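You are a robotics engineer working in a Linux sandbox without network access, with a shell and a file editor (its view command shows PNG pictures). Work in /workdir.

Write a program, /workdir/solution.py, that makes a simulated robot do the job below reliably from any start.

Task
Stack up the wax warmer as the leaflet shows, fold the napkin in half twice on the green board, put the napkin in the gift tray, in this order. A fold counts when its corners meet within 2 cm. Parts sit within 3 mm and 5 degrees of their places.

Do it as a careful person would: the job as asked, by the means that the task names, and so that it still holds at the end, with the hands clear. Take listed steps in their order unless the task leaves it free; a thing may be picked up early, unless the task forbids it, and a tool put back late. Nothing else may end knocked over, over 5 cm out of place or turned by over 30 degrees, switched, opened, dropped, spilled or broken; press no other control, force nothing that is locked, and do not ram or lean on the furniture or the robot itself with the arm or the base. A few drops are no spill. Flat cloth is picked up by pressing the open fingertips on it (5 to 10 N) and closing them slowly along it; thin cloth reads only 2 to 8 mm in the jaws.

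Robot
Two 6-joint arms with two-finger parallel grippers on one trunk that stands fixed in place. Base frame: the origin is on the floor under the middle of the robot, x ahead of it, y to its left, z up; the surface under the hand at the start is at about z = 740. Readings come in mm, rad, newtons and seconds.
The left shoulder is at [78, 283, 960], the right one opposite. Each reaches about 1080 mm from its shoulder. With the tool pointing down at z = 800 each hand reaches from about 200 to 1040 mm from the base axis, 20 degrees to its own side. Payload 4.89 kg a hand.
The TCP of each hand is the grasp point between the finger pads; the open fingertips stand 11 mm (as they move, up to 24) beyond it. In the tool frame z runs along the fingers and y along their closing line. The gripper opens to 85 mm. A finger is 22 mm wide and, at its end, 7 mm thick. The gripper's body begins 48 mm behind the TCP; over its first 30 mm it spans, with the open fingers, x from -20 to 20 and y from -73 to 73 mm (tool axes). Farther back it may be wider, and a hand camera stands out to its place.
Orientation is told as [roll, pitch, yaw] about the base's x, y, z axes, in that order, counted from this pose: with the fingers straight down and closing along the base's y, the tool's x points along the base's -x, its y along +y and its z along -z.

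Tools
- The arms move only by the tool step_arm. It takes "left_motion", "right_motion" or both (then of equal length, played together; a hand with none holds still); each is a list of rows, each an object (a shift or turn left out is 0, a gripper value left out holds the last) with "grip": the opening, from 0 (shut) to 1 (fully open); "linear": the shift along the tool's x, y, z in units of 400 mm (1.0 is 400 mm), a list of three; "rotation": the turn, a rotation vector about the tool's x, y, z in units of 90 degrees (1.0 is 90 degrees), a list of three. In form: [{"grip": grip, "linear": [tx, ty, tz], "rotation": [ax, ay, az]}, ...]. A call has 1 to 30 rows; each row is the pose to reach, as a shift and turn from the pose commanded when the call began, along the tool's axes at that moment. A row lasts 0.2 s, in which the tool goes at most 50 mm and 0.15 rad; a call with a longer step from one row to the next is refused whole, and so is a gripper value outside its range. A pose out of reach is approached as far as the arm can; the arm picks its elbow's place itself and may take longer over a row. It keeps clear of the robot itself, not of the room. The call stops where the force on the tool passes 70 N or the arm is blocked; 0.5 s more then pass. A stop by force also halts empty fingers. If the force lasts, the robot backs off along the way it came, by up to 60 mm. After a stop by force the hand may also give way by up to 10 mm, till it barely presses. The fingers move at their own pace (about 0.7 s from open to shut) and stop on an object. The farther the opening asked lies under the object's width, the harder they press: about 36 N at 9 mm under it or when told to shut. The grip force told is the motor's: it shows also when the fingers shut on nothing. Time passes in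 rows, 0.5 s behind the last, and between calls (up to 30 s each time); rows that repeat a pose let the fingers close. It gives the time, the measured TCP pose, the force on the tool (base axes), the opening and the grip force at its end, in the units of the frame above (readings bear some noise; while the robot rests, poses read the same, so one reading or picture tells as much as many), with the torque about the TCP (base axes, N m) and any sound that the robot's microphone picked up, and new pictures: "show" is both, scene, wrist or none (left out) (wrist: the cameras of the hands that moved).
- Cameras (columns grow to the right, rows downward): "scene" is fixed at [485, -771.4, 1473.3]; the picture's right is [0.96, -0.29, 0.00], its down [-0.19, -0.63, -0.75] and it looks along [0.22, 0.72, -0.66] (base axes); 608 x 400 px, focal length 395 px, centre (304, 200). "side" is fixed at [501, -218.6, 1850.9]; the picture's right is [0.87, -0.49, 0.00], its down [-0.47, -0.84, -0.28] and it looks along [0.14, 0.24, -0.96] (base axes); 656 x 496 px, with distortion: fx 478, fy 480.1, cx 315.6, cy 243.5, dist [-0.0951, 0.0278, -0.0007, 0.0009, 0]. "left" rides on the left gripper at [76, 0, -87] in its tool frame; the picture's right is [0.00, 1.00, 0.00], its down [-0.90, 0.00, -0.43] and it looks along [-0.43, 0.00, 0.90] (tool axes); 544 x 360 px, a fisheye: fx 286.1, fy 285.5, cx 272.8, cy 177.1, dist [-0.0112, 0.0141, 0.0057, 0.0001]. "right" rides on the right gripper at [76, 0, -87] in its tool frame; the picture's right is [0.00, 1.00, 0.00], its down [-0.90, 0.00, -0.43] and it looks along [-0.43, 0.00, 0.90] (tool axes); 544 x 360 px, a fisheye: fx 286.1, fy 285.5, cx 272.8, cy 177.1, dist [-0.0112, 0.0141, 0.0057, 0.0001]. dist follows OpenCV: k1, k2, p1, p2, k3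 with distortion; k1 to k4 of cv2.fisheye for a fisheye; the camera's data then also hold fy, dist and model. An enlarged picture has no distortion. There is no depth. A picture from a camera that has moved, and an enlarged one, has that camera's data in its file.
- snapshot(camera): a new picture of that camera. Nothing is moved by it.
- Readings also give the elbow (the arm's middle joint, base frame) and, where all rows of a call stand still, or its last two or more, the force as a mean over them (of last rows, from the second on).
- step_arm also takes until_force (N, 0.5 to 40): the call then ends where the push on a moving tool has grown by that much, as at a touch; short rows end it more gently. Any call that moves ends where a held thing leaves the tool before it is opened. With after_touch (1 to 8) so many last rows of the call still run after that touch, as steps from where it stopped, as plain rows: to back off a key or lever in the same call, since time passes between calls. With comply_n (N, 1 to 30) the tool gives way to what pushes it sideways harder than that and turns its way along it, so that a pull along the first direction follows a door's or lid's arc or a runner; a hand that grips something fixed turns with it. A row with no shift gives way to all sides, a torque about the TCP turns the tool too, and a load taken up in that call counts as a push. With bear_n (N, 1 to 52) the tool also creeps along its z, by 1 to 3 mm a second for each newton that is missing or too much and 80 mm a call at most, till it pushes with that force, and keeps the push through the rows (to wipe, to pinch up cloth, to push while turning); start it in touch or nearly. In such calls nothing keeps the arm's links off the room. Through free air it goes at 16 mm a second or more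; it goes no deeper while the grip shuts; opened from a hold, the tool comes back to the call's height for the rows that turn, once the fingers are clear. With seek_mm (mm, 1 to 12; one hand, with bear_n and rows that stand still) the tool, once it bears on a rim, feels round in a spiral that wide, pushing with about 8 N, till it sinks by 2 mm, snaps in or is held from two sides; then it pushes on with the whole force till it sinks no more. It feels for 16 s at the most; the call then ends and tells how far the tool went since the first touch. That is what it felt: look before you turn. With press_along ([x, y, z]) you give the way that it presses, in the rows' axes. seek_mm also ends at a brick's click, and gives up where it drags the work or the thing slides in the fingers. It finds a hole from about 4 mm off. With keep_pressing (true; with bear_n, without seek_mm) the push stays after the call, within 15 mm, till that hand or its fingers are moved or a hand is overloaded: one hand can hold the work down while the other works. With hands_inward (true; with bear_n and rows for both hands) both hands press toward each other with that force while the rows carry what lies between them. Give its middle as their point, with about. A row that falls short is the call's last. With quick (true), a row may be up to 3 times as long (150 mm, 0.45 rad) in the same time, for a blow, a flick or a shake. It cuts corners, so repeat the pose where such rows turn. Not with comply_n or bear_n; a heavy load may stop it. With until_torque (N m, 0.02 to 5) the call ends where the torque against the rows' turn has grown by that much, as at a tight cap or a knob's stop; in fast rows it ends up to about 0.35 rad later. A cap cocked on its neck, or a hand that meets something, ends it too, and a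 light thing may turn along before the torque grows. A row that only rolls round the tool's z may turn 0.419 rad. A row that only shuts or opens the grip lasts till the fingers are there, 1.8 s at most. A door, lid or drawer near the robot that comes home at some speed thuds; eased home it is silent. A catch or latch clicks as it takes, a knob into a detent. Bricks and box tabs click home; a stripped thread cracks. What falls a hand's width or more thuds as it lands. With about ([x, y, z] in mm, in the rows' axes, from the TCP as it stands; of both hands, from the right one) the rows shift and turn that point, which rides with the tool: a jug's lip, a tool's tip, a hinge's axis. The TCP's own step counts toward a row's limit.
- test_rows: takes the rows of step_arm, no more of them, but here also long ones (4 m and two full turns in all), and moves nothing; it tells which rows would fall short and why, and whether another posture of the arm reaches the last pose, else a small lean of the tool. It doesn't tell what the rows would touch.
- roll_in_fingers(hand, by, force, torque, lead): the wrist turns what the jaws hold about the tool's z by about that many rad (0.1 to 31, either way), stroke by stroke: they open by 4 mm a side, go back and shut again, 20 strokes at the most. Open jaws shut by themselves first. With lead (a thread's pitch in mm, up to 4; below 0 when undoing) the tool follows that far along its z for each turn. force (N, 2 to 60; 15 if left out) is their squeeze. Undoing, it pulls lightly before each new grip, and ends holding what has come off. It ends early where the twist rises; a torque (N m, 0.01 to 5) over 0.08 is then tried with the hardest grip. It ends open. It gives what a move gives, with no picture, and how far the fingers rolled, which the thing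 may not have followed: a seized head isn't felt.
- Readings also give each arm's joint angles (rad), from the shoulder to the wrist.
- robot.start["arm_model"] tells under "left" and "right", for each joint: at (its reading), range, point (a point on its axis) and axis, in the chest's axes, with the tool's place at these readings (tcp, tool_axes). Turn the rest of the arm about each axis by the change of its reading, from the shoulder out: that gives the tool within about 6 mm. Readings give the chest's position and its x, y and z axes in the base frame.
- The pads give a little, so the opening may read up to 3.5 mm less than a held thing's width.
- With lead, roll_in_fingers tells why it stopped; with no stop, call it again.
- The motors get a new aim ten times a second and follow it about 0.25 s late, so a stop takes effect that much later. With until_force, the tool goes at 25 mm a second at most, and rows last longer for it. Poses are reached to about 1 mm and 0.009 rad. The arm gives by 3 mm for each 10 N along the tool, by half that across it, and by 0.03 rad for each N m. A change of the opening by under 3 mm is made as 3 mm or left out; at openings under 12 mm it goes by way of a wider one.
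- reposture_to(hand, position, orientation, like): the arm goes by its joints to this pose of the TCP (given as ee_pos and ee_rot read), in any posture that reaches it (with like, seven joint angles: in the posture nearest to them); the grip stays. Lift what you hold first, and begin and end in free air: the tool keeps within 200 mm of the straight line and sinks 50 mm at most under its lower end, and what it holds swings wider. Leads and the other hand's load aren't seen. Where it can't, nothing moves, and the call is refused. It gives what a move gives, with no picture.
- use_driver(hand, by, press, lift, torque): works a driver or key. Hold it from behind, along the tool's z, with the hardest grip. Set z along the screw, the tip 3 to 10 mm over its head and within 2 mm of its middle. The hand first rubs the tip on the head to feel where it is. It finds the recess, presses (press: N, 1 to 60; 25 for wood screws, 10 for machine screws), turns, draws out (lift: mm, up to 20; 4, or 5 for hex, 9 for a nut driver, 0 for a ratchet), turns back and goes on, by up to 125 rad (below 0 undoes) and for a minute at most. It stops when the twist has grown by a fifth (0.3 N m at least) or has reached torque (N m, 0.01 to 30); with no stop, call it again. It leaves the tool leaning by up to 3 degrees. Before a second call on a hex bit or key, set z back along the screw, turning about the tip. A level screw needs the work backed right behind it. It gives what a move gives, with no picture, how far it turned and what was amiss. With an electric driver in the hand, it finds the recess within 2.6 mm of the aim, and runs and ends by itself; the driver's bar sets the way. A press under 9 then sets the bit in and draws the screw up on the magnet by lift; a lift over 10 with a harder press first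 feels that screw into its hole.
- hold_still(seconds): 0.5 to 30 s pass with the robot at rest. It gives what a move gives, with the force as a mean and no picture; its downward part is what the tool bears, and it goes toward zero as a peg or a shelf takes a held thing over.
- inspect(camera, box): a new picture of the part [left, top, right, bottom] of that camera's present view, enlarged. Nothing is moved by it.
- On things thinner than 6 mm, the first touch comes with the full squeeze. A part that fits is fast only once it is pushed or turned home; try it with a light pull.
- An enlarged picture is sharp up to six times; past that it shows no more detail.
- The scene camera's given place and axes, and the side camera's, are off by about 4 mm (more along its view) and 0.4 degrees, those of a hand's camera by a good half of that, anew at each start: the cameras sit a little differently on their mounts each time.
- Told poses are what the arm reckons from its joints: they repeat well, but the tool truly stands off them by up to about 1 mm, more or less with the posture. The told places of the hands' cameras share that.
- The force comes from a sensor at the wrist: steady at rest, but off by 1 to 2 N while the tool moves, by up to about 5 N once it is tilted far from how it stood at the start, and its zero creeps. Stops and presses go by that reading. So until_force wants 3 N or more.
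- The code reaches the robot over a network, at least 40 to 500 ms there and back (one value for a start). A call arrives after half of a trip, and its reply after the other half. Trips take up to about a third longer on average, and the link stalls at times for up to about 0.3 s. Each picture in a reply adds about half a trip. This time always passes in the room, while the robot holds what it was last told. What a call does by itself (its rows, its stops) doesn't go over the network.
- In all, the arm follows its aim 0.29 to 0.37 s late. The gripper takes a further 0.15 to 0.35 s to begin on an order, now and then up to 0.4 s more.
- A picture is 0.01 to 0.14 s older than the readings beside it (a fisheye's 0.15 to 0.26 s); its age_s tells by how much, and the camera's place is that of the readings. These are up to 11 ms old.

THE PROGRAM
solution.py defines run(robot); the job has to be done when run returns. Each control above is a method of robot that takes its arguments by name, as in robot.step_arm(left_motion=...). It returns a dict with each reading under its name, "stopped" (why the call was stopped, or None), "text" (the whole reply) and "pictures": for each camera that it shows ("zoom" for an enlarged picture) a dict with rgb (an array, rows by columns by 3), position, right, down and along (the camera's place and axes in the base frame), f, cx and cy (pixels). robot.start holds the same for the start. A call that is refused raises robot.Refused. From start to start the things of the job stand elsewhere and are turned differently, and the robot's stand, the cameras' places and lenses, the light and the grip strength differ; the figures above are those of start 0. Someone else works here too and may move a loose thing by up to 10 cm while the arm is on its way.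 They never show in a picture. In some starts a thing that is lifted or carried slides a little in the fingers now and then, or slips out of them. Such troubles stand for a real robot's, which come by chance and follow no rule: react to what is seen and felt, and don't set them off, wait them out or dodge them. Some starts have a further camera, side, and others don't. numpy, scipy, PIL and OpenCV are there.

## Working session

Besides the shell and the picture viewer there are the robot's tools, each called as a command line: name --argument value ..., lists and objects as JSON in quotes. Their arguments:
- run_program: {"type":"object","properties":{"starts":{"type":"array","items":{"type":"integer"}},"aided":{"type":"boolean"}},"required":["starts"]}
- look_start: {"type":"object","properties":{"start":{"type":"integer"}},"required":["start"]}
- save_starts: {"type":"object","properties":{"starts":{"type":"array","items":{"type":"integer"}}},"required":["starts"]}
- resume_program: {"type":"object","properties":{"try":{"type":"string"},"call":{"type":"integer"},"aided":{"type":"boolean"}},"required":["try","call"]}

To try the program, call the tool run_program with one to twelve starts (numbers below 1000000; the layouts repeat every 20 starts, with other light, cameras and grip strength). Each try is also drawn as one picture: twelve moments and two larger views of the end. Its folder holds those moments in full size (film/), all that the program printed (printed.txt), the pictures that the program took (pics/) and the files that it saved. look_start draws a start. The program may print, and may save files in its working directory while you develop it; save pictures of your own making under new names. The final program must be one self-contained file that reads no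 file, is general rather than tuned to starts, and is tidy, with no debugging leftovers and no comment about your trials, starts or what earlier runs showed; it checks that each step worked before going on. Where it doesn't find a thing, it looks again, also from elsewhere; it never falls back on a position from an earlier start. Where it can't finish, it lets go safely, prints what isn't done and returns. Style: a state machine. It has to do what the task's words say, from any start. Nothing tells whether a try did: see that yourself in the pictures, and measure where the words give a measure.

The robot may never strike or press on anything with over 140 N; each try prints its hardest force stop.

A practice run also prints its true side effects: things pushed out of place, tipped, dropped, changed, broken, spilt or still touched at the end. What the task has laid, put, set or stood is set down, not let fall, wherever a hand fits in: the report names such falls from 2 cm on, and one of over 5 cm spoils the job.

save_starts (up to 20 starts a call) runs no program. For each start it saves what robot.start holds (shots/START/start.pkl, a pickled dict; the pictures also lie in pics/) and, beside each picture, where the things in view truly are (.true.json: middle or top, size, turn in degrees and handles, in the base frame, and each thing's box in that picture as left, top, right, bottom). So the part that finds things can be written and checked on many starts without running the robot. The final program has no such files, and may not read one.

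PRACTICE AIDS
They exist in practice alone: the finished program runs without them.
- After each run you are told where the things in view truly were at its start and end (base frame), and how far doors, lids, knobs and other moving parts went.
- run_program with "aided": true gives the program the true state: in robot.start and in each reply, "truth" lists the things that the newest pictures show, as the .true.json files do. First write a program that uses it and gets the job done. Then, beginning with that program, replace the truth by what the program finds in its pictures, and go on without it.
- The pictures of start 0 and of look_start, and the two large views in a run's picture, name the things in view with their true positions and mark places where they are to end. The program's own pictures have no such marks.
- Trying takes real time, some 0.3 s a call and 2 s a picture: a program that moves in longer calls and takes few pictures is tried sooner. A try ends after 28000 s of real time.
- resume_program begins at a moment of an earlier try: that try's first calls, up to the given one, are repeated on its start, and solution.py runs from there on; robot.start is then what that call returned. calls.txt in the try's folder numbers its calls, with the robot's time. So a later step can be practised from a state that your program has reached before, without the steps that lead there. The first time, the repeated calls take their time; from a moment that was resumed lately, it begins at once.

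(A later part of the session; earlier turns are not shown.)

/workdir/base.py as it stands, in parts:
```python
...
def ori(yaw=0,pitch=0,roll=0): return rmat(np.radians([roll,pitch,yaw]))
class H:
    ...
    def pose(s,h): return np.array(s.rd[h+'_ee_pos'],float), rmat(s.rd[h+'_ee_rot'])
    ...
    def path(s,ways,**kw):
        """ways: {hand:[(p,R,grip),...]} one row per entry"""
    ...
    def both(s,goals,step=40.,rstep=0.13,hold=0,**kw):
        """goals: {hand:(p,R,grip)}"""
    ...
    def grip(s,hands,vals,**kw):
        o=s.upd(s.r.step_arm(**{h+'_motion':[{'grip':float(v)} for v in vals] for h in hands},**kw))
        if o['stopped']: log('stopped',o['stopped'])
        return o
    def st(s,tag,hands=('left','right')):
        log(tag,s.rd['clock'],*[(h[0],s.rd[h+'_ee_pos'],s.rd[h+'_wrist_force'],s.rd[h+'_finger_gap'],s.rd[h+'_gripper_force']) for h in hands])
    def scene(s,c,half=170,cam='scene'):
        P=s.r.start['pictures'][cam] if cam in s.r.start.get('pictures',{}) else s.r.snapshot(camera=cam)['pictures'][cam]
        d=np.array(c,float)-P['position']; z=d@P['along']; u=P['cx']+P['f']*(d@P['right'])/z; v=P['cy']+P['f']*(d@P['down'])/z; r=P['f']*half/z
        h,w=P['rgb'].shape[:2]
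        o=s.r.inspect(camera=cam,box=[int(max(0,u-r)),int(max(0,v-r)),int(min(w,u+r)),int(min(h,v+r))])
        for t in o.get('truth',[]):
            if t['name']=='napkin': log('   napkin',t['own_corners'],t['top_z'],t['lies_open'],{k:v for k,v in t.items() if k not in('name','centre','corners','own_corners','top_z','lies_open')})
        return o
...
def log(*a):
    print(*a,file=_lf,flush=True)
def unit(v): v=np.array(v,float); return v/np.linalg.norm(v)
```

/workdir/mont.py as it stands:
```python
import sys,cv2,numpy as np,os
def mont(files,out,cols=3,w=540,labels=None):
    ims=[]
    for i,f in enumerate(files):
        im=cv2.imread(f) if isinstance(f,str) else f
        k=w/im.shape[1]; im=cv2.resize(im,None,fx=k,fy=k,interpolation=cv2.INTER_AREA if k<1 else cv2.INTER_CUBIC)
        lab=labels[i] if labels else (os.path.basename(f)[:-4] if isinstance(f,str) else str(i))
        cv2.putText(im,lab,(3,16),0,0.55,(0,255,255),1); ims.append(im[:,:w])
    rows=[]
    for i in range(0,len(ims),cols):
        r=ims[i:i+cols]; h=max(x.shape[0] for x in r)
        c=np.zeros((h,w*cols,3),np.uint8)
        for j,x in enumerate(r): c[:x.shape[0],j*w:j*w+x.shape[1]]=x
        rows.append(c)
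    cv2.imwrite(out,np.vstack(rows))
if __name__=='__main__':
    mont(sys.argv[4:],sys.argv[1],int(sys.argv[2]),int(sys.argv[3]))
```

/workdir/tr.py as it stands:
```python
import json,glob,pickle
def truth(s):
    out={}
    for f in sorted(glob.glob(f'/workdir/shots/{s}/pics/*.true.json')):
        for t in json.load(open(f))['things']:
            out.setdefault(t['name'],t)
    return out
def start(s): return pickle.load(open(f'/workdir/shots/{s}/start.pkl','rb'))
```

```bash
cd /workdir; cat > last.sh <<'E'
#!/bin/bash
# usage: last.sh pattern cols width
d=$(ls -d /workdir/runs/* | tail -1); echo $d
cat $d/log.txt | cut -c1-260
python3 /workdir/mont.py /workdir/view/a.png ${2:-4} ${3:-400} $(ls $d/pics/*.png | grep -v /000_ | grep -E "${1:-.}")
E
chmod +x last.sh; ls runs/*5_start0; ./last.sh "zoom|left"
```

```text
calls.txt
film
film.png
log.txt
pics
printed.txt
solution.py
/workdir/runs/005_start0
above 4.6 ('l', [808.0, 22.8, 773.8], [-0.1, -0.3, 0.2], 40.3, 0.1) ('r', [813.8, -198.2, 773.6], [0.7, 0.1, 0.1], 40.6, 0.1)
bear 7.3 ('l', [808.3, 22.5, 767.9], [-1.5, 0.8, 7.2], 40.6, 0.7) ('r', [814.5, -198.2, 767.8], [-1.5, -0.7, 7.3], 40.6, 0.2)
shut 13.3 ('l', [807.0, 14.9, 770.0], [1.4, -19.2, 7.1], 1.9, 35.5) ('r', [814.0, -191.0, 769.6], [-0.6, 17.4, 8.0], 1.9, 35.0)
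   napkin [[542.0, 51.0, 745.0], [549.0, -231.0, 745.0], [825.0, -203.0, 744.0], [820.0, 25.0, 744.0]] 758.0 0.95 {}
arc 15.9 ('l', [792.2, 15.9, 818.4], [1.2, -31.4, -0.3], 2.6, 35.7) ('r', [798.5, -193.1, 818.5], [-0.9, 31.1, -1.0], 1.9, 36.4)
   napkin [[542.0, 51.0, 745.0], [548.0, -230.0, 745.0], [810.0, -189.0, 780.0], [804.0, 16.0, 780.0]] 805.0 0.91 {}
arc 19.3 ('l', [678.4, 16.4, 883.0], [1.3, -39.7, -0.2], 3.5, 36.4) ('r', [683.6, -195.8, 881.9], [-0.6, 39.9, -0.9], 2.9, 36.4)
   napkin [[542.0, 51.0, 745.0], [548.0, -230.0, 745.0], [696.0, -192.0, 843.0], [691.0, 18.0, 844.0]] 868.0 0.52 {}
stopped stopped in row 9 (right hand): the held thing left the tool; the commanded pose is now the measured one
arc 22.8 ('l', [573.4, 35.4, 835.3], [-0.1, -0.6, -0.3], 1.6, 35.8) ('r', [579.3, -215.7, 836.7], [-0.1, -0.2, -0.7], 0.0, 28.4)
   napkin [[542.0, 53.0, 745.0], [548.0, -227.0, 745.0], [572.0, -175.0, 746.0], [598.0, 42.0, 802.0]] 821.0 0.36 {}
arc 25.1 ('l', [548.5, 19.7, 773.9], [-1.6, 1.0, 7.9], 1.9, 35.4) ('r', [554.3, -200.7, 771.8], [0.4, 0.7, -0.8], 0.0, 28.8)
   napkin [[542.0, 51.0, 745.0], [548.0, -227.0, 745.0], [572.0, -177.0, 746.0], [572.0, 31.0, 747.0]] 764.0 0.4 {}
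   napkin [[541.0, 52.0, 745.0], [547.0, -226.0, 745.0], [572.0, -176.0, 746.0], [575.0, 40.0, 747.0]] 768.0 0.4 {}
```

View /workdir/view/a.png

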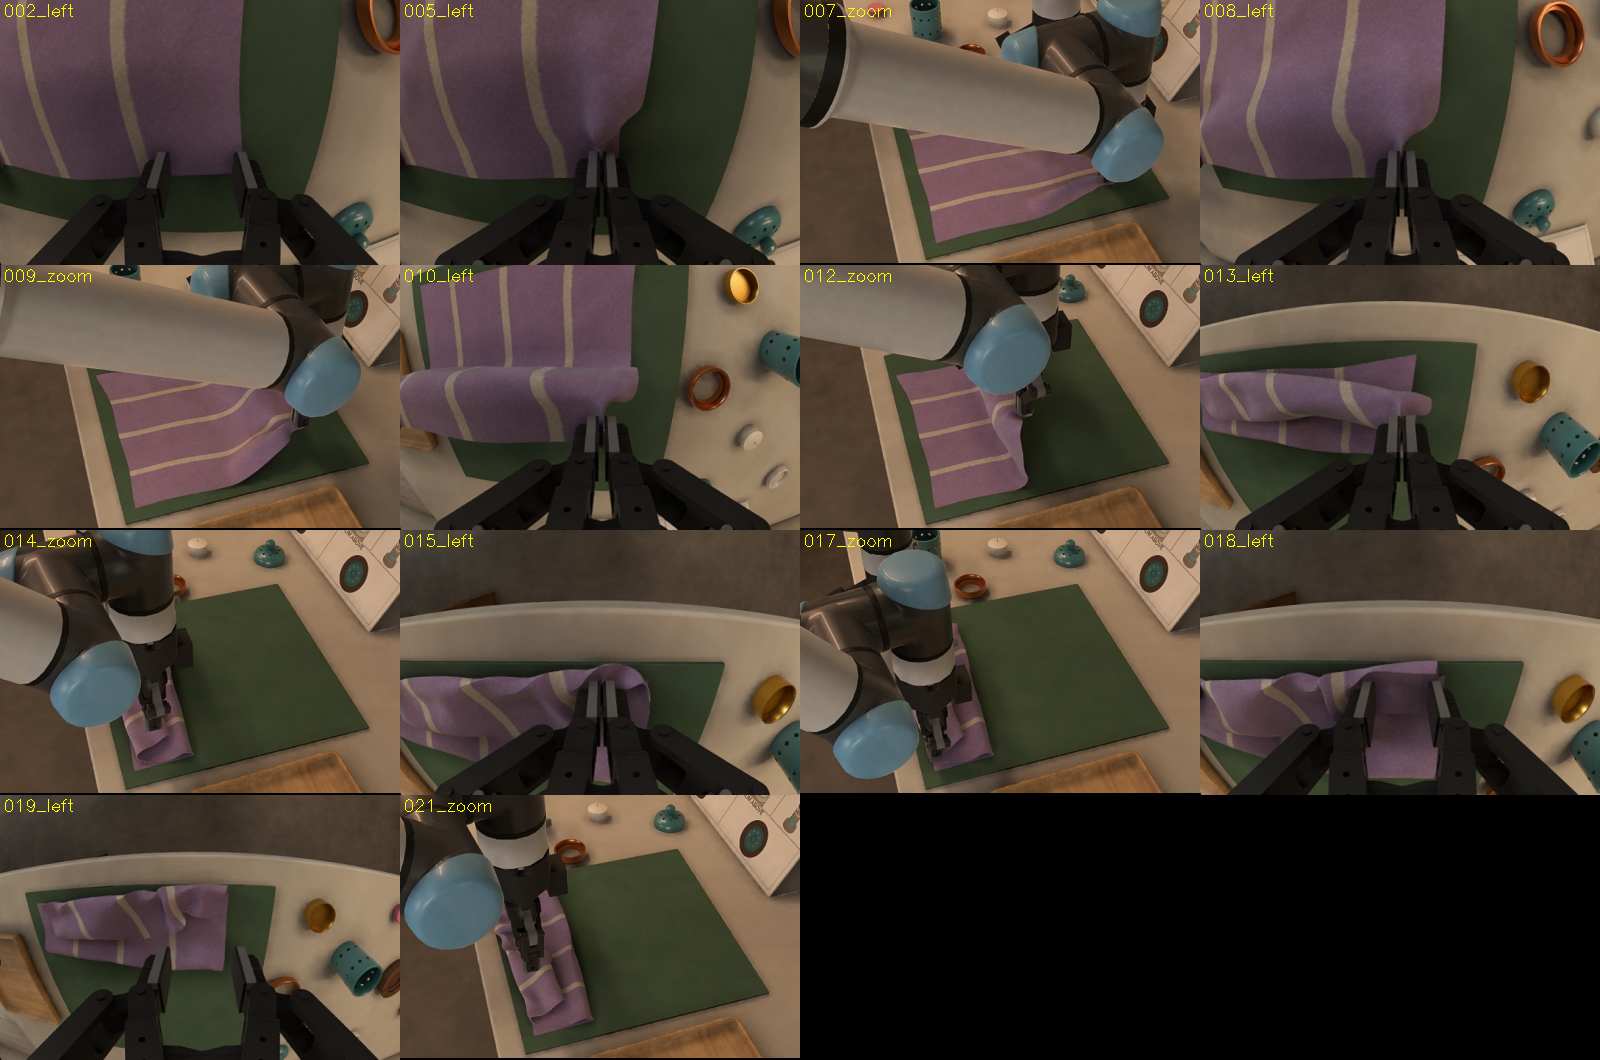

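```bash
cd /workdir; cat >> base.py <<'E'
import os,re,time
def startno():
    m=re.search(r'start(\d+)',os.getcwd()); return int(m.group(1)) if m else -1
up=np.array([0,0,1.])
def tipext(gap): return float(np.interp(gap,[0,17,33,42,58,70,85],[24,24,23,22,19.5,16.5,11]))
def nap(o):
    for t in o.get('truth',[]):
        if t['name']=='napkin': return t
def lognap(g,tag=''):
    t=nap(g.last)
    if t:
        C=np.array(t['own_corners']); D=np.linalg.norm(C[:,None,:2]-C[None,:,:2],axis=2)
        log('   nap',tag,C.astype(int).tolist(),t['top_z'],t['lies_open'],'d',[int(D[i,j]) for i in range(4) for j in range(i)])
E
cat > solution.py <<'E'
exec(open('/workdir/base.py').read())
def run(robot):
    g=H(robot); log(os.getcwd(),time.time())
    v=startno()//20
    P=[dict(a0=0,a1=-45,op=30,H=135),dict(a0=30,a1=-45,op=30,H=135),dict(a0=15,a1=-45,op=22,H=125)][max(v,0)%3]; log(P)
    T={t['name']:t for t in robot.start['truth']}
    C=np.array(T['napkin']['own_corners']); cen=C.mean(0)
    far=sorted(C[np.argsort(C[:,0])[2:]],key=lambda c:-c[1]); near=sorted(C[np.argsort(C[:,0])[:2]],key=lambda c:-c[1])
    ex=unit(far[0]+far[1]-near[0]-near[1]); ey=np.cross([0,0,1],ex); yaw=math.degrees(math.atan2(ex[1],ex[0]))
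    op=P['op']/85; ins=P['op']/2+12; sg={'left':1,'right':-1}
    G={'left':far[0]-ex*12-ey*ins,'right':far[1]-ex*12+ey*ins}
    D={'left':near[0]+ex*12-ey*ins,'right':near[1]+ex*12+ey*ins}
    def tcp(tip,a):
        R=ori(yaw,a); return tip-R[:,2]*24+up*11*abs(math.sin(math.radians(a))),R,None
    a0=P['a0']
    g.both({h:tcp(G[h]+up*100,a0)[:2]+(op,) for h in G})
    g.both({h:tcp(G[h]+up*5,a0) for h in G}); g.st('above')
    Q={h:g.pose(h) for h in G}
    pa=list(Q['left'][1].T@-up)
    g.grip(G,[op]*6,bear_n=7,press_along=pa); g.st('bear')
    Q={h:g.pose(h) for h in G}; n=10; inw=P['op']/2
    g.path({h:[(Q[h][0]-ey*sg[h]*inw*min(i,n)/n,Q[h][1],op*(1-min(i,n)/n)) for i in range(1,n+3)] for h in G},bear_n=7,press_along=pa,show='wrist'); g.st('shut'); lognap(g)
    for h in G: G[h]=G[h]-ey*sg[h]*inw; D[h]=D[h]-ey*sg[h]*inw
    def arc(a,b,n):
        W={}
        for h in G:
            W[h]=[]
            for t in np.linspace(a,b,n+1)[1:]:
                q=G[h]+(D[h]-G[h])*(1-math.cos(t*math.pi))/2; q[2]=746+10*t+P['H']*math.sin(t*math.pi)
                W[h].append(tcp(q,a0+(P['a1']-a0)*min(1,t*1.6)))
        return W
    for a,b in [(0,.5),(.5,.8),(.8,1)]:
        g.path(arc(a,b,int((b-a)*30))); g.st('arc'); g.scene(cen+[0,0,30],200)
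    Q={h:g.pose(h) for h in G}
    g.path({h:[(Q[h][0]+ey*sg[h]*inw*min(i,4)/4,Q[h][1],op*1.2*min(i,4)/4) for i in range(1,7)] for h in G},show='wrist'); lognap(g)
    g.both({h:(g.pose(h)[0]-Q[h][1][:,2]*60,Q[h][1],None) for h in G},step=10)
    g.both({'left':(cen+[0,300,300],ori(),1),'right':(cen+[0,0,200],ori(),1)}); robot.snapshot(camera='right');g.scene(cen+[0,0,30],200); lognap(g); log(time.time())
E
```

```text
(no output)
```

run_program --starts '[2,22,42]' --aided true

```text
start 2: the program ran to its end; ended at 28 s after 15 calls; force stops 0; side effects: none; picture: runs/006_start2/film.png
truly, at the start (base frame, mm): warmer foot middle [743.0, 181.0, 750.0], turned 16.0 degrees; tealight cup middle [598.0, 156.0, 749.0], turned 165.0 degrees; tealight middle [848.0, 404.0, 756.0], turned -18.0 degrees; warmer sleeve middle [710.0, 287.0, 775.0], turned -91.0 degrees; copper collar middle [896.0, 222.0, 749.0], turned 101.0 degrees; melting dish middle [928.0, 312.0, 750.0], turned 38.0 degrees; wax tart middle [628.0, 260.0, 748.0], turned 148.0 degrees; pierced dome middle [624.0, 411.0, 760.0], turned 13.0 degrees; napkin middle [749.0, -82.0, 744.0], its own corners [[588.0, 46.0, 745.0], [619.0, -233.0, 745.0], [902.0, -206.0, 745.0], [870.0, 74.0, 745.0]], 100% lying open; green board top [760.0, -70.0, 744.0], turned -90.0 degrees; gift tray top [684.0, -377.0, 745.0], turned -92.0 degrees; gift tray middle [684.0, -377.0, 751.0], turned -92.0 degrees
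truly, at the end (base frame, mm): warmer foot middle [743.0, 181.0, 750.0], turned 16.0 degrees; tealight cup middle [598.0, 156.0, 749.0], turned 165.0 degrees; tealight middle [848.0, 404.0, 756.0], turned -18.0 degrees; warmer sleeve middle [710.0, 287.0, 775.0], turned -91.0 degrees; copper collar middle [896.0, 222.0, 749.0], turned 101.0 degrees; melting dish middle [928.0, 312.0, 750.0], turned 38.0 degrees; wax tart middle [628.0, 260.0, 748.0], turned 148.0 degrees; pierced dome middle [624.0, 411.0, 760.0], turned 13.0 degrees; napkin middle [641.0, -86.0, 747.0], its own corners [[598.0, 52.0, 745.0], [629.0, -228.0, 745.0], [638.0, -214.0, 747.0], [626.0, 38.0, 747.0]], 48% lying open; green board top [760.0, -70.0, 744.0], turned -90.0 degrees; gift tray top [684.0, -377.0, 745.0], turned -92.0 degrees; gift tray middle [684.0, -377.0, 751.0], turned -92.0 degrees; warmer leaflet middle [1106.0, 159.0, 873.0], turned -90.0 degrees

start 22: the program crashed; ended at 9 s after 5 calls; force stops 0; side effects: none; picture: runs/006_start22/film.png
truly, at the start (base frame, mm): warmer foot middle [743.0, 181.0, 750.0], turned 16.0 degrees; tealight cup middle [598.0, 156.0, 749.0], turned 165.0 degrees; tealight middle [848.0, 404.0, 756.0], turned -18.0 degrees; warmer sleeve middle [710.0, 287.0, 775.0], turned -91.0 degrees; copper collar middle [896.0, 222.0, 749.0], turned 101.0 degrees; melting dish middle [928.0, 312.0, 750.0], turned 38.0 degrees; wax tart middle [628.0, 260.0, 748.0], turned 148.0 degrees; pierced dome middle [624.0, 411.0, 760.0], turned 13.0 degrees; napkin middle [749.0, -82.0, 744.0], its own corners [[588.0, 46.0, 745.0], [619.0, -233.0, 745.0], [902.0, -206.0, 745.0], [870.0, 74.0, 745.0]], 100% lying open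; green board top [760.0, -70.0, 744.0], turned -90.0 degrees; gift tray top [684.0, -377.0, 745.0], turned -92.0 degrees; gift tray middle [684.0, -377.0, 751.0], turned -92.0 degrees
truly, at the end (base frame, mm): warmer foot middle [743.0, 181.0, 750.0], turned 16.0 degrees; tealight cup middle [598.0, 156.0, 749.0], turned 165.0 degrees; tealight middle [848.0, 404.0, 756.0], turned -18.0 degrees; warmer sleeve middle [710.0, 287.0, 775.0], turned -91.0 degrees; copper collar middle [896.0, 222.0, 749.0], turned 101.0 degrees; melting dish middle [928.0, 312.0, 750.0], turned 38.0 degrees; wax tart middle [628.0, 260.0, 748.0], turned 148.0 degrees; pierced dome middle [624.0, 411.0, 760.0], turned 13.0 degrees; napkin middle [749.0, -82.0, 744.0], its own corners [[588.0, 46.0, 745.0], [619.0, -233.0, 745.0], [902.0, -206.0, 745.0], [870.0, 74.0, 745.0]], 100% lying open; green board top [760.0, -70.0, 744.0], turned -90.0 degrees; gift tray top [684.0, -377.0, 745.0], turned -92.0 degrees; gift tray middle [684.0, -377.0, 751.0], turned -92.0 degrees; warmer leaflet middle [1106.0, 159.0, 873.0], turned -90.0 degrees
Traceback (most recent call last):
  File "solution.py", line 33, in run
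    g.path(arc(a,b,int((b-a)*30))); g.st('arc'); g.scene(cen+[0,0,30],200)
    ~~~~~~^^^^^^^^^^^^^^^^^^^^^^^^
  File "<string>", line 41, in path
Refused: row 1 steps farther than a row can; nothing moved

start 42: the program crashed; ended at 10 s after 7 calls; force stops 0; side effects: none; picture: runs/006_start42/film.png
truly, at the start (base frame, mm): warmer foot middle [743.0, 181.0, 750.0], turned 16.0 degrees; tealight cup middle [598.0, 156.0, 749.0], turned 165.0 degrees; tealight middle [848.0, 404.0, 756.0], turned -18.0 degrees; warmer sleeve middle [710.0, 287.0, 775.0], turned -91.0 degrees; copper collar middle [896.0, 222.0, 749.0], turned 101.0 degrees; melting dish middle [928.0, 312.0, 750.0], turned 38.0 degrees; wax tart middle [628.0, 260.0, 748.0], turned 148.0 degrees; pierced dome middle [624.0, 411.0, 760.0], turned 13.0 degrees; napkin middle [749.0, -82.0, 744.0], its own corners [[588.0, 46.0, 745.0], [619.0, -233.0, 745.0], [902.0, -206.0, 745.0], [870.0, 74.0, 745.0]], 100% lying open; green board top [760.0, -70.0, 744.0], turned -90.0 degrees; gift tray top [684.0, -377.0, 745.0], turned -92.0 degrees; gift tray middle [684.0, -377.0, 751.0], turned -92.0 degrees
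truly, at the end (base frame, mm): warmer foot middle [743.0, 181.0, 750.0], turned 16.0 degrees; tealight cup middle [598.0, 156.0, 749.0], turned 165.0 degrees; tealight middle [848.0, 404.0, 756.0], turned -18.0 degrees; warmer sleeve middle [710.0, 287.0, 775.0], turned -91.0 degrees; copper collar middle [896.0, 222.0, 749.0], turned 101.0 degrees; melting dish middle [928.0, 312.0, 750.0], turned 38.0 degrees; wax tart middle [628.0, 260.0, 748.0], turned 148.0 degrees; pierced dome middle [624.0, 411.0, 760.0], turned 13.0 degrees; napkin middle [749.0, -82.0, 744.0], its own corners [[588.0, 46.0, 745.0], [619.0, -233.0, 745.0], [902.0, -206.0, 745.0], [870.0, 74.0, 745.0]], 100% lying open; green board top [760.0, -70.0, 744.0], turned -90.0 degrees; gift tray top [684.0, -377.0, 745.0], turned -92.0 degrees; warmer leaflet middle [1106.0, 159.0, 873.0], turned -90.0 degrees; gift tray middle [684.0, -377.0, 751.0], turned -92.0 degrees
Traceback (most recent call last):
  File "solution.py", line 33, in run
    g.path(arc(a,b,int((b-a)*30))); g.st('arc'); g.scene(cen+[0,0,30],200)
    ~~~~~~^^^^^^^^^^^^^^^^^^^^^^^^
  File "<string>", line 41, in path
Refused: row 1 steps farther than a row can; nothing moved
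```

```bash
cd /workdir; cat > last.sh <<'E'
#!/bin/bash
# usage: last.sh nruns pattern cols width
F=""
for d in $(ls -d /workdir/runs/* | sort -V | tail -$1); do echo $d
cat $d/log.txt | cut -c1-200
F="$F $(ls $d/pics/*.png | grep -v /000_ | grep -E "${2:-.}")"
done
python3 /workdir/mont.py /workdir/view/a.png ${3:-4} ${4:-400} $F
E
./last.sh 3 "zoom|right" 7 280
```

```text
/workdir/runs/006_start2
/workdir/runs/006_start2 1798199673.4913876
{'a0': 0, 'a1': -45, 'op': 30, 'H': 135}
above 6.1 ('l', [860.4, 44.7, 772.4], [0.0, -0.6, 0.1], 30.4, 0.1) ('r', [887.0, -181.2, 772.9], [0.0, 0.2, 0.7], 29.7, 0.1)
bear 8.1 ('l', [860.5, 44.7, 768.0], [-0.6, 0.4, 7.0], 30.4, 0.5) ('r', [887.0, -180.8, 768.4], [-0.7, -0.9, 7.0], 29.9, 0.6)
shut 11.3 ('l', [863.2, 30.7, 768.7], [0.2, 1.1, 6.4], 2.0, 24.8) ('r', [886.3, -166.8, 769.0], [0.4, -1.4, 7.6], 1.5, 21.0)
   nap  [[600, 53, 745], [627, -228, 745], [898, -178, 744], [872, 44, 744]] 757.0 0.95 d [282, 377, 275, 272, 366, 223]
arc 15.2 ('l', [718.4, 16.8, 907.2], [1.4, -0.8, 0.5], 2.0, 25.1) ('r', [742.6, -178.6, 908.0], [0.9, -0.2, -1.4], 1.5, 21.0)
   napkin [[598.0, 53.0, 745.0], [629.0, -228.0, 745.0], [773.0, -181.0, 885.0], [750.0, 22.0, 884.0]] 898.0 0.52 {}
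arc 18.1 ('l', [611.5, 5.8, 858.6], [1.8, -1.2, 1.0], 2.0, 25.2) ('r', [633.9, -189.3, 858.6], [0.5, -1.2, -0.7], 1.5, 20.9)
   napkin [[598.0, 53.0, 745.0], [629.0, -228.0, 745.0], [668.0, -192.0, 841.0], [646.0, 11.0, 840.0]] 851.0 0.36 {}
arc 20.2 ('l', [587.0, 3.5, 780.1], [1.1, -0.6, 1.1], 2.0, 25.0) ('r', [610.7, -192.0, 780.7], [0.0, -0.3, -0.4], 1.5, 20.5)
   napkin [[598.0, 53.0, 745.0], [629.0, -227.0, 745.0], [645.0, -187.0, 761.0], [621.0, 13.0, 763.0]] 773.0 0.47 {}
   nap  [[598, 52, 745], [629, -228, 745], [638, -214, 747], [626, 38, 747]] 759.0 0.48 d [281, 268, 16, 31, 266, 252]
   napkin [[598.0, 52.0, 745.0], [629.0, -228.0, 745.0], [638.0, -214.0, 747.0], [626.0, 38.0, 747.0]] 759.0 0.48 {}
   nap  [[598, 52, 745], [629, -228, 745], [638, -214, 747], [626, 38, 747]] 759.0 0.48 d [281, 268, 16, 31, 266, 252]
1798199718.4652297
/workdir/runs/006_start22
/workdir/runs/006_start22 1798199670.3950272
{'a0': 30, 'a1': -45, 'op': 30, 'H': 135}
above 3.6 ('l', [798.2, 86.9, 886.6], [-0.6, 0.7, -0.5], 30.0, 0.1) ('r', [832.9, -201.9, 913.3], [1.6, -1.2, 0.7], 30.4, 0.0)
bear 5.5 ('l', [798.0, 87.6, 869.7], [-0.1, -0.4, -0.1], 30.0, 0.1) ('r', [833.3, -201.8, 902.9], [1.3, -1.2, 0.6], 30.4, 0.0)
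shut 8.7 ('l', [799.6, 72.3, 840.1], [-0.5, 0.0, 0.1], 0.0, 25.0) ('r', [832.2, -187.3, 885.5], [1.1, -1.5, 1.3], 0.0, 24.5)
   nap  [[588, 46, 745], [619, -233, 745], [902, -206, 745], [870, 74, 745]] 746.0 1.0 d [280, 402, 284, 283, 396, 281]
/workdir/runs/006_start42
/workdir/runs/006_start42 1798199672.9518042
{'a0': 15, 'a1': -45, 'op': 22, 'H': 125}
above 4.0 ('l', [845.9, 70.4, 858.8], [0.1, 0.1, -0.8], 22.1, 0.0) ('r', [873.0, -179.7, 852.3], [-0.6, 0.2, -0.4], 21.6, 0.1)
bear 5.9 ('l', [845.8, 70.6, 839.3], [0.2, 1.1, -1.6], 22.1, 0.1) ('r', [872.5, -180.2, 837.3], [0.0, 0.3, 0.8], 21.6, 0.1)
shut 9.1 ('l', [847.0, 59.5, 808.1], [0.1, 0.9, -1.3], 0.0, 31.3) ('r', [871.1, -168.8, 809.7], [0.4, -0.7, 0.7], 0.0, 32.3)
   nap  [[588, 46, 745], [619, -233, 745], [902, -206, 745], [870, 74, 745]] 746.0 1.0 d [280, 402, 284, 283, 396, 281]
arc 10.0 ('l', [852.3, 52.4, 799.5], [-0.9, 0.4, 0.4], 0.0, 31.6) ('r', [890.8, -172.9, 785.8], [-0.4, -0.2, 0.0], 0.0, 32.0)
   napkin [[588.0, 46.0, 745.0], [619.0, -233.0, 745.0], [902.0, -206.0, 745.0], [870.0, 74.0, 745.0]] 746.0 1.0 {}
```

View /workdir/view/a.png

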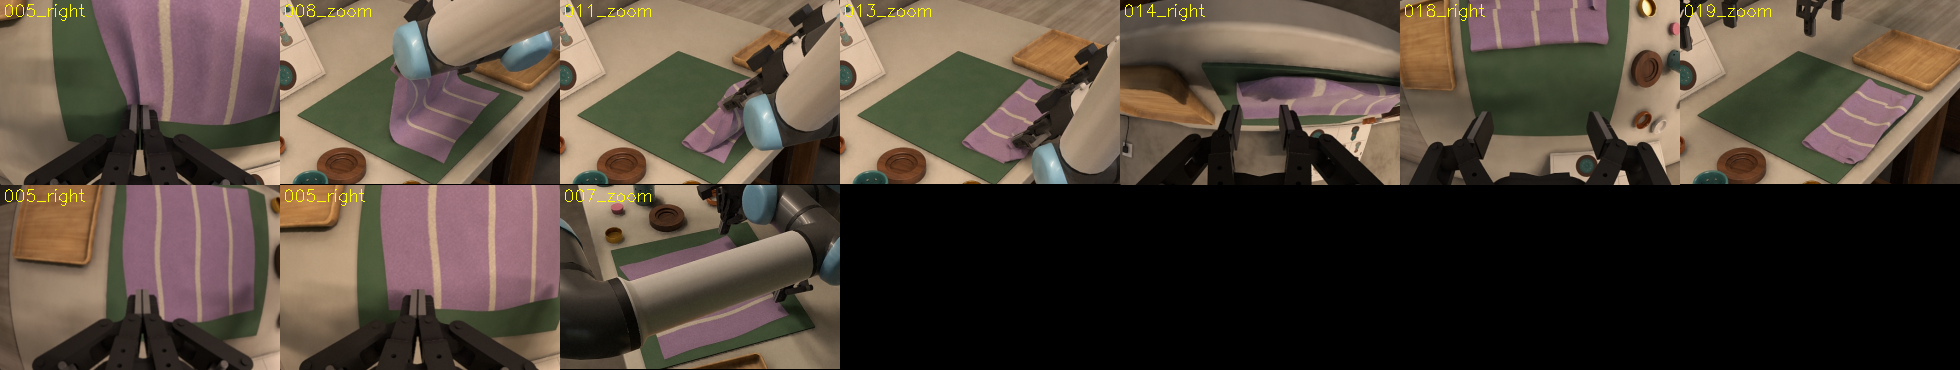

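```bash
cd /workdir; cat >> base.py <<'E'
def Rz(a): return Rot.from_euler('z',a,degrees=True).as_matrix()
def about(axis,deg): return Rot.from_rotvec(unit(axis)*math.radians(deg)).as_matrix()
def stretch(h,p,R):
    """distance shoulder->wrist1 (max 817)"""
    s=1 if h=='left' else -1
    B=np.array([60,420*s,960.]); W=np.array(p)-R[:,2]*242-B
    r=math.hypot(W[0],W[1]); th=math.atan2(W[1],W[0])+s*math.asin(138/r)*0
    # lateral offset of the wrist centre: -138+138+... 
    off=-s*138.0
    th=math.atan2(W[1],W[0])-math.asin(off/r)
    a=np.array([-math.sin(th),math.cos(th),0]); ax=unit(np.cross(R[:,2],a))
    Wp=W-a*(W@a)-ax*100
    return float(np.linalg.norm(Wp))
E
python3 - <<'E'
import os; os.chdir('/tmp')
exec(open('/workdir/base.py').read())
import sys; sys.path.insert(0,'/workdir')
from tr import *
m=start(0)['arm_model']
for h in m:
    P=np.array(m[h]['point']); A=np.array(m[h]['axis']); a=A[1]
    print([(round((p-P[0])@a,1)) for p in P], np.linalg.norm(np.cross(P[3]-P[1],a)),np.linalg.norm(np.cross(P[4]-P[3],a)), np.linalg.norm(np.cross(P[4]-P[1],a)), stretch(h,np.array(m[h]['tcp'])+[0,0,960],np.array(m[h]['tool_axes']).T))
print(stretch('left',[977,356,800],ori()), stretch('left',[860,45,768],ori()),stretch('left',[798,87,886],ori(0,25)),stretch('left',[846,70,858],ori(0,14)))
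E
```

```text
[np.float64(0.0), np.float64(-138.0), np.float64(-138.0), np.float64(-7.0), np.float64(-7.0), np.float64(-134.0), np.float64(-134.0)] 424.9622738836965 392.02918316631934 624.4624035113611 623.6263296281096
[np.float64(0.0), np.float64(138.0), np.float64(138.0), np.float64(7.0), np.float64(7.0), np.float64(134.0), np.float64(134.1)] 424.94442479975027 391.9971960433874 606.8580223295694 606.0503019241728
812.9590442260361 774.302126652341 823.6643738011497 821.5425928034572
```

```bash
cd /workdir; sed -i 's/off=-s\*138.0/off=-s*134.0/' base.py; cat >> base.py <<'E'
def corners(g):
    t=nap(g.last) or nap(g.r.start); return np.array(t['own_corners'])
def tcp(tip,R,gap=0):
    """TCP so that the lowest edge of the fingertips is at tip's height"""
    return np.array(tip)-R[:,2]*tipext(gap)+up*(11*abs(R[2,0])+(7+gap/2)*abs(R[2,1])),R,None
E
cat > solution.py <<'E'
exec(open('/workdir/base.py').read())
def run(robot):
    g=H(robot)
    v=startno()//20
    P=[dict(yaw=180,a1=-70,op=30,H=135,e=12,side=27),dict(yaw=90,a1=-45,op=28,H=130,e=11,side=15),dict(yaw=90,a1=-45,op=24,H=125,e=17,side=15),dict(yaw=90,a1=-45,op=40,H=120,e=17,side=15)][v%4]; log(P)
    C=corners(g); cen=C.mean(0)
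    far=sorted(C[np.argsort(C[:,0])[2:]],key=lambda c:-c[1]); near=sorted(C[np.argsort(C[:,0])[:2]],key=lambda c:-c[1])
    ex=unit(far[0]+far[1]-near[0]-near[1]); ey=np.cross([0,0,1],ex); yaw=math.degrees(math.atan2(ex[1],ex[0]))
    op=P['op']/85; ins=P['side']; sg={'left':1,'right':-1}; e=P['e']
    G={'left':far[0]-ex*e-ey*ins,'right':far[1]-ex*e+ey*ins}
    D={'left':near[0]+ex*e-ey*ins,'right':near[1]+ex*e+ey*ins}
    perp=P['yaw']==90
    if not perp:
        g.both({'left':([650,350,1000],ori(90),op),'right':([650,-350,1000],ori(-90),op)},rstep=.145)
        g.both({'left':([650,350,1000],ori(170),op),'right':([650,-350,1000],ori(-170),op)},rstep=.145)
        log(g.last['text'])
    Rb=ori(yaw+P['yaw'])
    def at(tip,a): return tcp(tip,about(ey,a)@Rb)
    g.both({h:at(G[h]+up*50,0)[:2]+(op,) for h in G})
    g.both({h:at(G[h]+up*5,0) for h in G}); g.st('above')
    g.grip(G,[op]*6,bear_n=7); g.st('bear')
    Q={h:g.pose(h) for h in G}; n=10; inw=P['op']/2
    sh={h:(-ex*inw if perp else -ey*sg[h]*inw) for h in G}
    g.path({h:[(Q[h][0]+sh[h]*min(i,n)/n,Q[h][1],op*(1-min(i,n)/n)) for i in range(1,n+3)] for h in G},bear_n=7,show='wrist'); g.st('shut'); lognap(g)
    for h in G:
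        G[h]=G[h]+sh[h]; D[h]=D[h]+sh[h] if not perp else D[h]
    def arc(a,b,n):
        W={}
        for h in G:
            W[h]=[]
            for t in np.linspace(a,b,n+1)[1:]:
                q=G[h]+(D[h]-G[h])*(1-math.cos(t*math.pi))/2; q[2]=746+8*t+P['H']*math.sin(t*math.pi)
                W[h].append(at(q,P['a1']*min(1,t*1.6)))
        return W
    for a,b in [(0,.5),(.5,1)]:
        g.path(arc(a,b,int((b-a)*30)),show='wrist'); g.st('arc'); lognap(g)
    Q={h:g.pose(h) for h in G}
    g.path({h:[(Q[h][0]+(up*12 if perp else -sh[h])*min(i,4)/4,Q[h][1],op*1.2*min(i,4)/4) for i in range(1,7)] for h in G},show='wrist'); lognap(g)
    g.both({h:(g.pose(h)[0]-Q[h][1][:,2]*60,Q[h][1],None) for h in G},step=10)
    g.both({h:(g.pose(h)[0]+up*150,Rb,None) for h in G})
    g.both({'left':(cen+[-100,400,300],ori(90),1),'right':(cen+[-100,0,170],ori(0 if perp else -90),1)}); robot.snapshot(camera='right');g.scene(cen+[-60,0,0],160); lognap(g)
E
```

```text
(no output)
```

run_program --starts '[2,22,42,62]' --aided true

```text
start 2: the program crashed; ended at 13 s after 7 calls; force stops 0; side effects: none; picture: runs/007_start2/film.png
truly, at the start (base frame, mm): warmer foot middle [743.0, 181.0, 750.0], turned 16.0 degrees; tealight cup middle [598.0, 156.0, 749.0], turned 165.0 degrees; tealight middle [848.0, 404.0, 756.0], turned -18.0 degrees; warmer sleeve middle [710.0, 287.0, 775.0], turned -91.0 degrees; copper collar middle [896.0, 222.0, 749.0], turned 101.0 degrees; melting dish middle [928.0, 312.0, 750.0], turned 38.0 degrees; wax tart middle [628.0, 260.0, 748.0], turned 148.0 degrees; pierced dome middle [624.0, 411.0, 760.0], turned 13.0 degrees; napkin middle [749.0, -82.0, 744.0], its own corners [[588.0, 46.0, 745.0], [619.0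, -233.0, 745.0], [902.0, -206.0, 745.0], [870.0, 74.0, 745.0]], 100% lying open; green board top [760.0, -70.0, 744.0], turned -90.0 degrees; gift tray top [684.0, -377.0, 745.0], turned -92.0 degrees; gift tray middle [684.0, -377.0, 751.0], turned -92.0 degrees
truly, at the end (base frame, mm): warmer foot middle [743.0, 181.0, 750.0], turned 16.0 degrees; tealight cup middle [598.0, 156.0, 749.0], turned 165.0 degrees; tealight middle [848.0, 404.0, 756.0], turned -18.0 degrees; warmer sleeve middle [710.0, 287.0, 775.0], turned -91.0 degrees; copper collar middle [896.0, 222.0, 749.0], turned 101.0 degrees; melting dish middle [928.0, 312.0, 750.0], turned 38.0 degrees; wax tart middle [628.0, 260.0, 748.0], turned 148.0 degrees; pierced dome middle [624.0, 411.0, 760.0], turned 13.0 degrees; napkin middle [749.0, -82.0, 744.0], its own corners [[588.0, 46.0, 745.0], [619.0, -233.0, 745.0], [902.0, -206.0, 745.0], [870.0, 74.0, 745.0]], 100% lying open; green board top [760.0, -70.0, 744.0], turned -90.0 degrees; gift tray top [684.0, -377.0, 745.0], turned -92.0 degrees; gift tray middle [684.0, -377.0, 751.0], turned -92.0 degrees; warmer leaflet middle [1106.0, 159.0, 873.0], turned -90.0 degrees; wax tablet middle [755.0, 670.0, 789.0], turned -82.0 degrees
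Traceback (most recent call last):
  File "solution.py", line 36, in run
    g.path(arc(a,b,int((b-a)*30)),show='wrist'); g.st('arc'); lognap(g)
    ~~~~~~^^^^^^^^^^^^^^^^^^^^^^^^^^^^^^^^^^^^^
  File "<string>", line 41, in path
Refused: row 1 steps farther than a row can; nothing moved

start 22: the program ran to its end; ended at 28 s after 12 calls; force stops 0; side effects: none; picture: runs/007_start22/film.png
truly, at the start (base frame, mm): warmer foot middle [743.0, 181.0, 750.0], turned 16.0 degrees; tealight cup middle [598.0, 156.0, 749.0], turned 165.0 degrees; tealight middle [848.0, 404.0, 756.0], turned -18.0 degrees; warmer sleeve middle [710.0, 287.0, 775.0], turned -91.0 degrees; copper collar middle [896.0, 222.0, 749.0], turned 101.0 degrees; melting dish middle [928.0, 312.0, 750.0], turned 38.0 degrees; wax tart middle [628.0, 260.0, 748.0], turned 148.0 degrees; pierced dome middle [624.0, 411.0, 760.0], turned 13.0 degrees; napkin middle [749.0, -82.0, 744.0], its own corners [[588.0, 46.0, 745.0], [619.0, -233.0, 745.0], [902.0, -206.0, 745.0], [870.0, 74.0, 745.0]], 100% lying open; green board top [760.0, -70.0, 744.0], turned -90.0 degrees; gift tray top [684.0, -377.0, 745.0], turned -92.0 degrees; gift tray middle [684.0, -377.0, 751.0], turned -92.0 degrees
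truly, at the end (base frame, mm): warmer foot middle [743.0, 181.0, 750.0], turned 16.0 degrees; tealight cup middle [598.0, 156.0, 749.0], turned 165.0 degrees; tealight middle [848.0, 404.0, 756.0], turned -18.0 degrees; warmer sleeve middle [710.0, 287.0, 775.0], turned -91.0 degrees; copper collar middle [896.0, 222.0, 749.0], turned 101.0 degrees; melting dish middle [928.0, 312.0, 750.0], turned 38.0 degrees; wax tart middle [628.0, 260.0, 748.0], turned 148.0 degrees; pierced dome middle [624.0, 411.0, 760.0], turned 13.0 degrees; napkin middle [752.0, -81.0, 744.0], its own corners [[592.0, 48.0, 745.0], [622.0, -232.0, 745.0], [902.0, -204.0, 745.0], [871.0, 71.0, 745.0]], 100% lying open; green board top [760.0, -70.0, 744.0], turned -90.0 degrees; gift tray top [684.0, -377.0, 745.0], turned -92.0 degrees; gift tray middle [684.0, -377.0, 751.0], turned -92.0 degrees; wax tablet middle [755.0, 670.0, 789.0], turned -82.0 degrees

start 42: the program ran to its end; ended at 27 s after 12 calls; force stops 0; side effects: none; picture: runs/007_start42/film.png
truly, at the start (base frame, mm): warmer foot middle [743.0, 181.0, 750.0], turned 16.0 degrees; tealight cup middle [598.0, 156.0, 749.0], turned 165.0 degrees; tealight middle [848.0, 404.0, 756.0], turned -18.0 degrees; warmer sleeve middle [710.0, 287.0, 775.0], turned -91.0 degrees; copper collar middle [896.0, 222.0, 749.0], turned 101.0 degrees; melting dish middle [928.0, 312.0, 750.0], turned 38.0 degrees; wax tart middle [628.0, 260.0, 748.0], turned 148.0 degrees; pierced dome middle [624.0, 411.0, 760.0], turned 13.0 degrees; napkin middle [749.0, -82.0, 744.0], its own corners [[588.0, 46.0, 745.0], [619.0, -233.0, 745.0], [902.0, -206.0, 745.0], [870.0, 74.0, 745.0]], 100% lying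 open; green board top [760.0, -70.0, 744.0], turned -90.0 degrees; gift tray top [684.0, -377.0, 745.0], turned -92.0 degrees; gift tray middle [684.0, -377.0, 751.0], turned -92.0 degrees
truly, at the end (base frame, mm): warmer foot middle [743.0, 181.0, 750.0], turned 16.0 degrees; tealight cup middle [598.0, 156.0, 749.0], turned 165.0 degrees; tealight middle [848.0, 404.0, 756.0], turned -18.0 degrees; warmer sleeve middle [710.0, 287.0, 775.0], turned -91.0 degrees; copper collar middle [896.0, 222.0, 749.0], turned 101.0 degrees; melting dish middle [928.0, 312.0, 750.0], turned 38.0 degrees; wax tart middle [628.0, 260.0, 748.0], turned 148.0 degrees; pierced dome middle [624.0, 411.0, 760.0], turned 13.0 degrees; napkin middle [753.0, -81.0, 744.0], its own corners [[593.0, 48.0, 745.0], [624.0, -232.0, 745.0], [898.0, -204.0, 745.0], [874.0, 69.0, 745.0]], 100% lying open; green board top [760.0, -70.0, 744.0], turned -90.0 degrees; gift tray top [684.0, -377.0, 745.0], turned -92.0 degrees; gift tray middle [684.0, -377.0, 751.0], turned -92.0 degrees; wax tablet middle [755.0, 670.0, 789.0], turned -82.0 degrees

start 62: the program ran to its end; ended at 30 s after 12 calls; force stops 0; side effects: none; picture: runs/007_start62/film.png
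truly, at the start (base frame, mm): warmer foot middle [743.0, 181.0, 750.0], turned 16.0 degrees; tealight cup middle [598.0, 156.0, 749.0], turned 165.0 degrees; tealight middle [848.0, 404.0, 756.0], turned -18.0 degrees; warmer sleeve middle [710.0, 287.0, 775.0], turned -91.0 degrees; copper collar middle [896.0, 222.0, 749.0], turned 101.0 degrees; melting dish middle [928.0, 312.0, 750.0], turned 38.0 degrees; wax tart middle [628.0, 260.0, 748.0], turned 148.0 degrees; pierced dome middle [624.0, 411.0, 760.0], turned 13.0 degrees; napkin middle [749.0, -82.0, 744.0], its own corners [[588.0, 46.0, 745.0], [619.0, -233.0, 745.0], [902.0, -206.0, 745.0], [870.0, 74.0, 745.0]], 100% lying open; green board top [760.0, -70.0, 744.0], turned -90.0 degrees; gift tray top [684.0, -377.0, 745.0], turned -92.0 degrees; gift tray middle [684.0, -377.0, 751.0], turned -92.0 degrees
truly, at the end (base frame, mm): warmer foot middle [743.0, 181.0, 750.0], turned 16.0 degrees; tealight cup middle [598.0, 156.0, 749.0], turned 165.0 degrees; tealight middle [848.0, 404.0, 756.0], turned -18.0 degrees; warmer sleeve middle [710.0, 287.0, 775.0], turned -91.0 degrees; copper collar middle [896.0, 222.0, 749.0], turned 101.0 degrees; melting dish middle [928.0, 312.0, 750.0], turned 38.0 degrees; wax tart middle [628.0, 260.0, 748.0], turned 148.0 degrees; pierced dome middle [624.0, 411.0, 760.0], turned 13.0 degrees; napkin middle [658.0, -90.0, 747.0], its own corners [[590.0, 46.0, 745.0], [626.0, -233.0, 745.0], [644.0, -227.0, 747.0], [606.0, 45.0, 746.0]], 47% lying open; green board top [760.0, -70.0, 744.0], turned -90.0 degrees; gift tray top [684.0, -377.0, 745.0], turned -92.0 degrees; gift tray middle [684.0, -377.0, 751.0], turned -92.0 degrees; wax tablet middle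 [755.0, 670.0, 789.0], turned -82.0 degrees
```

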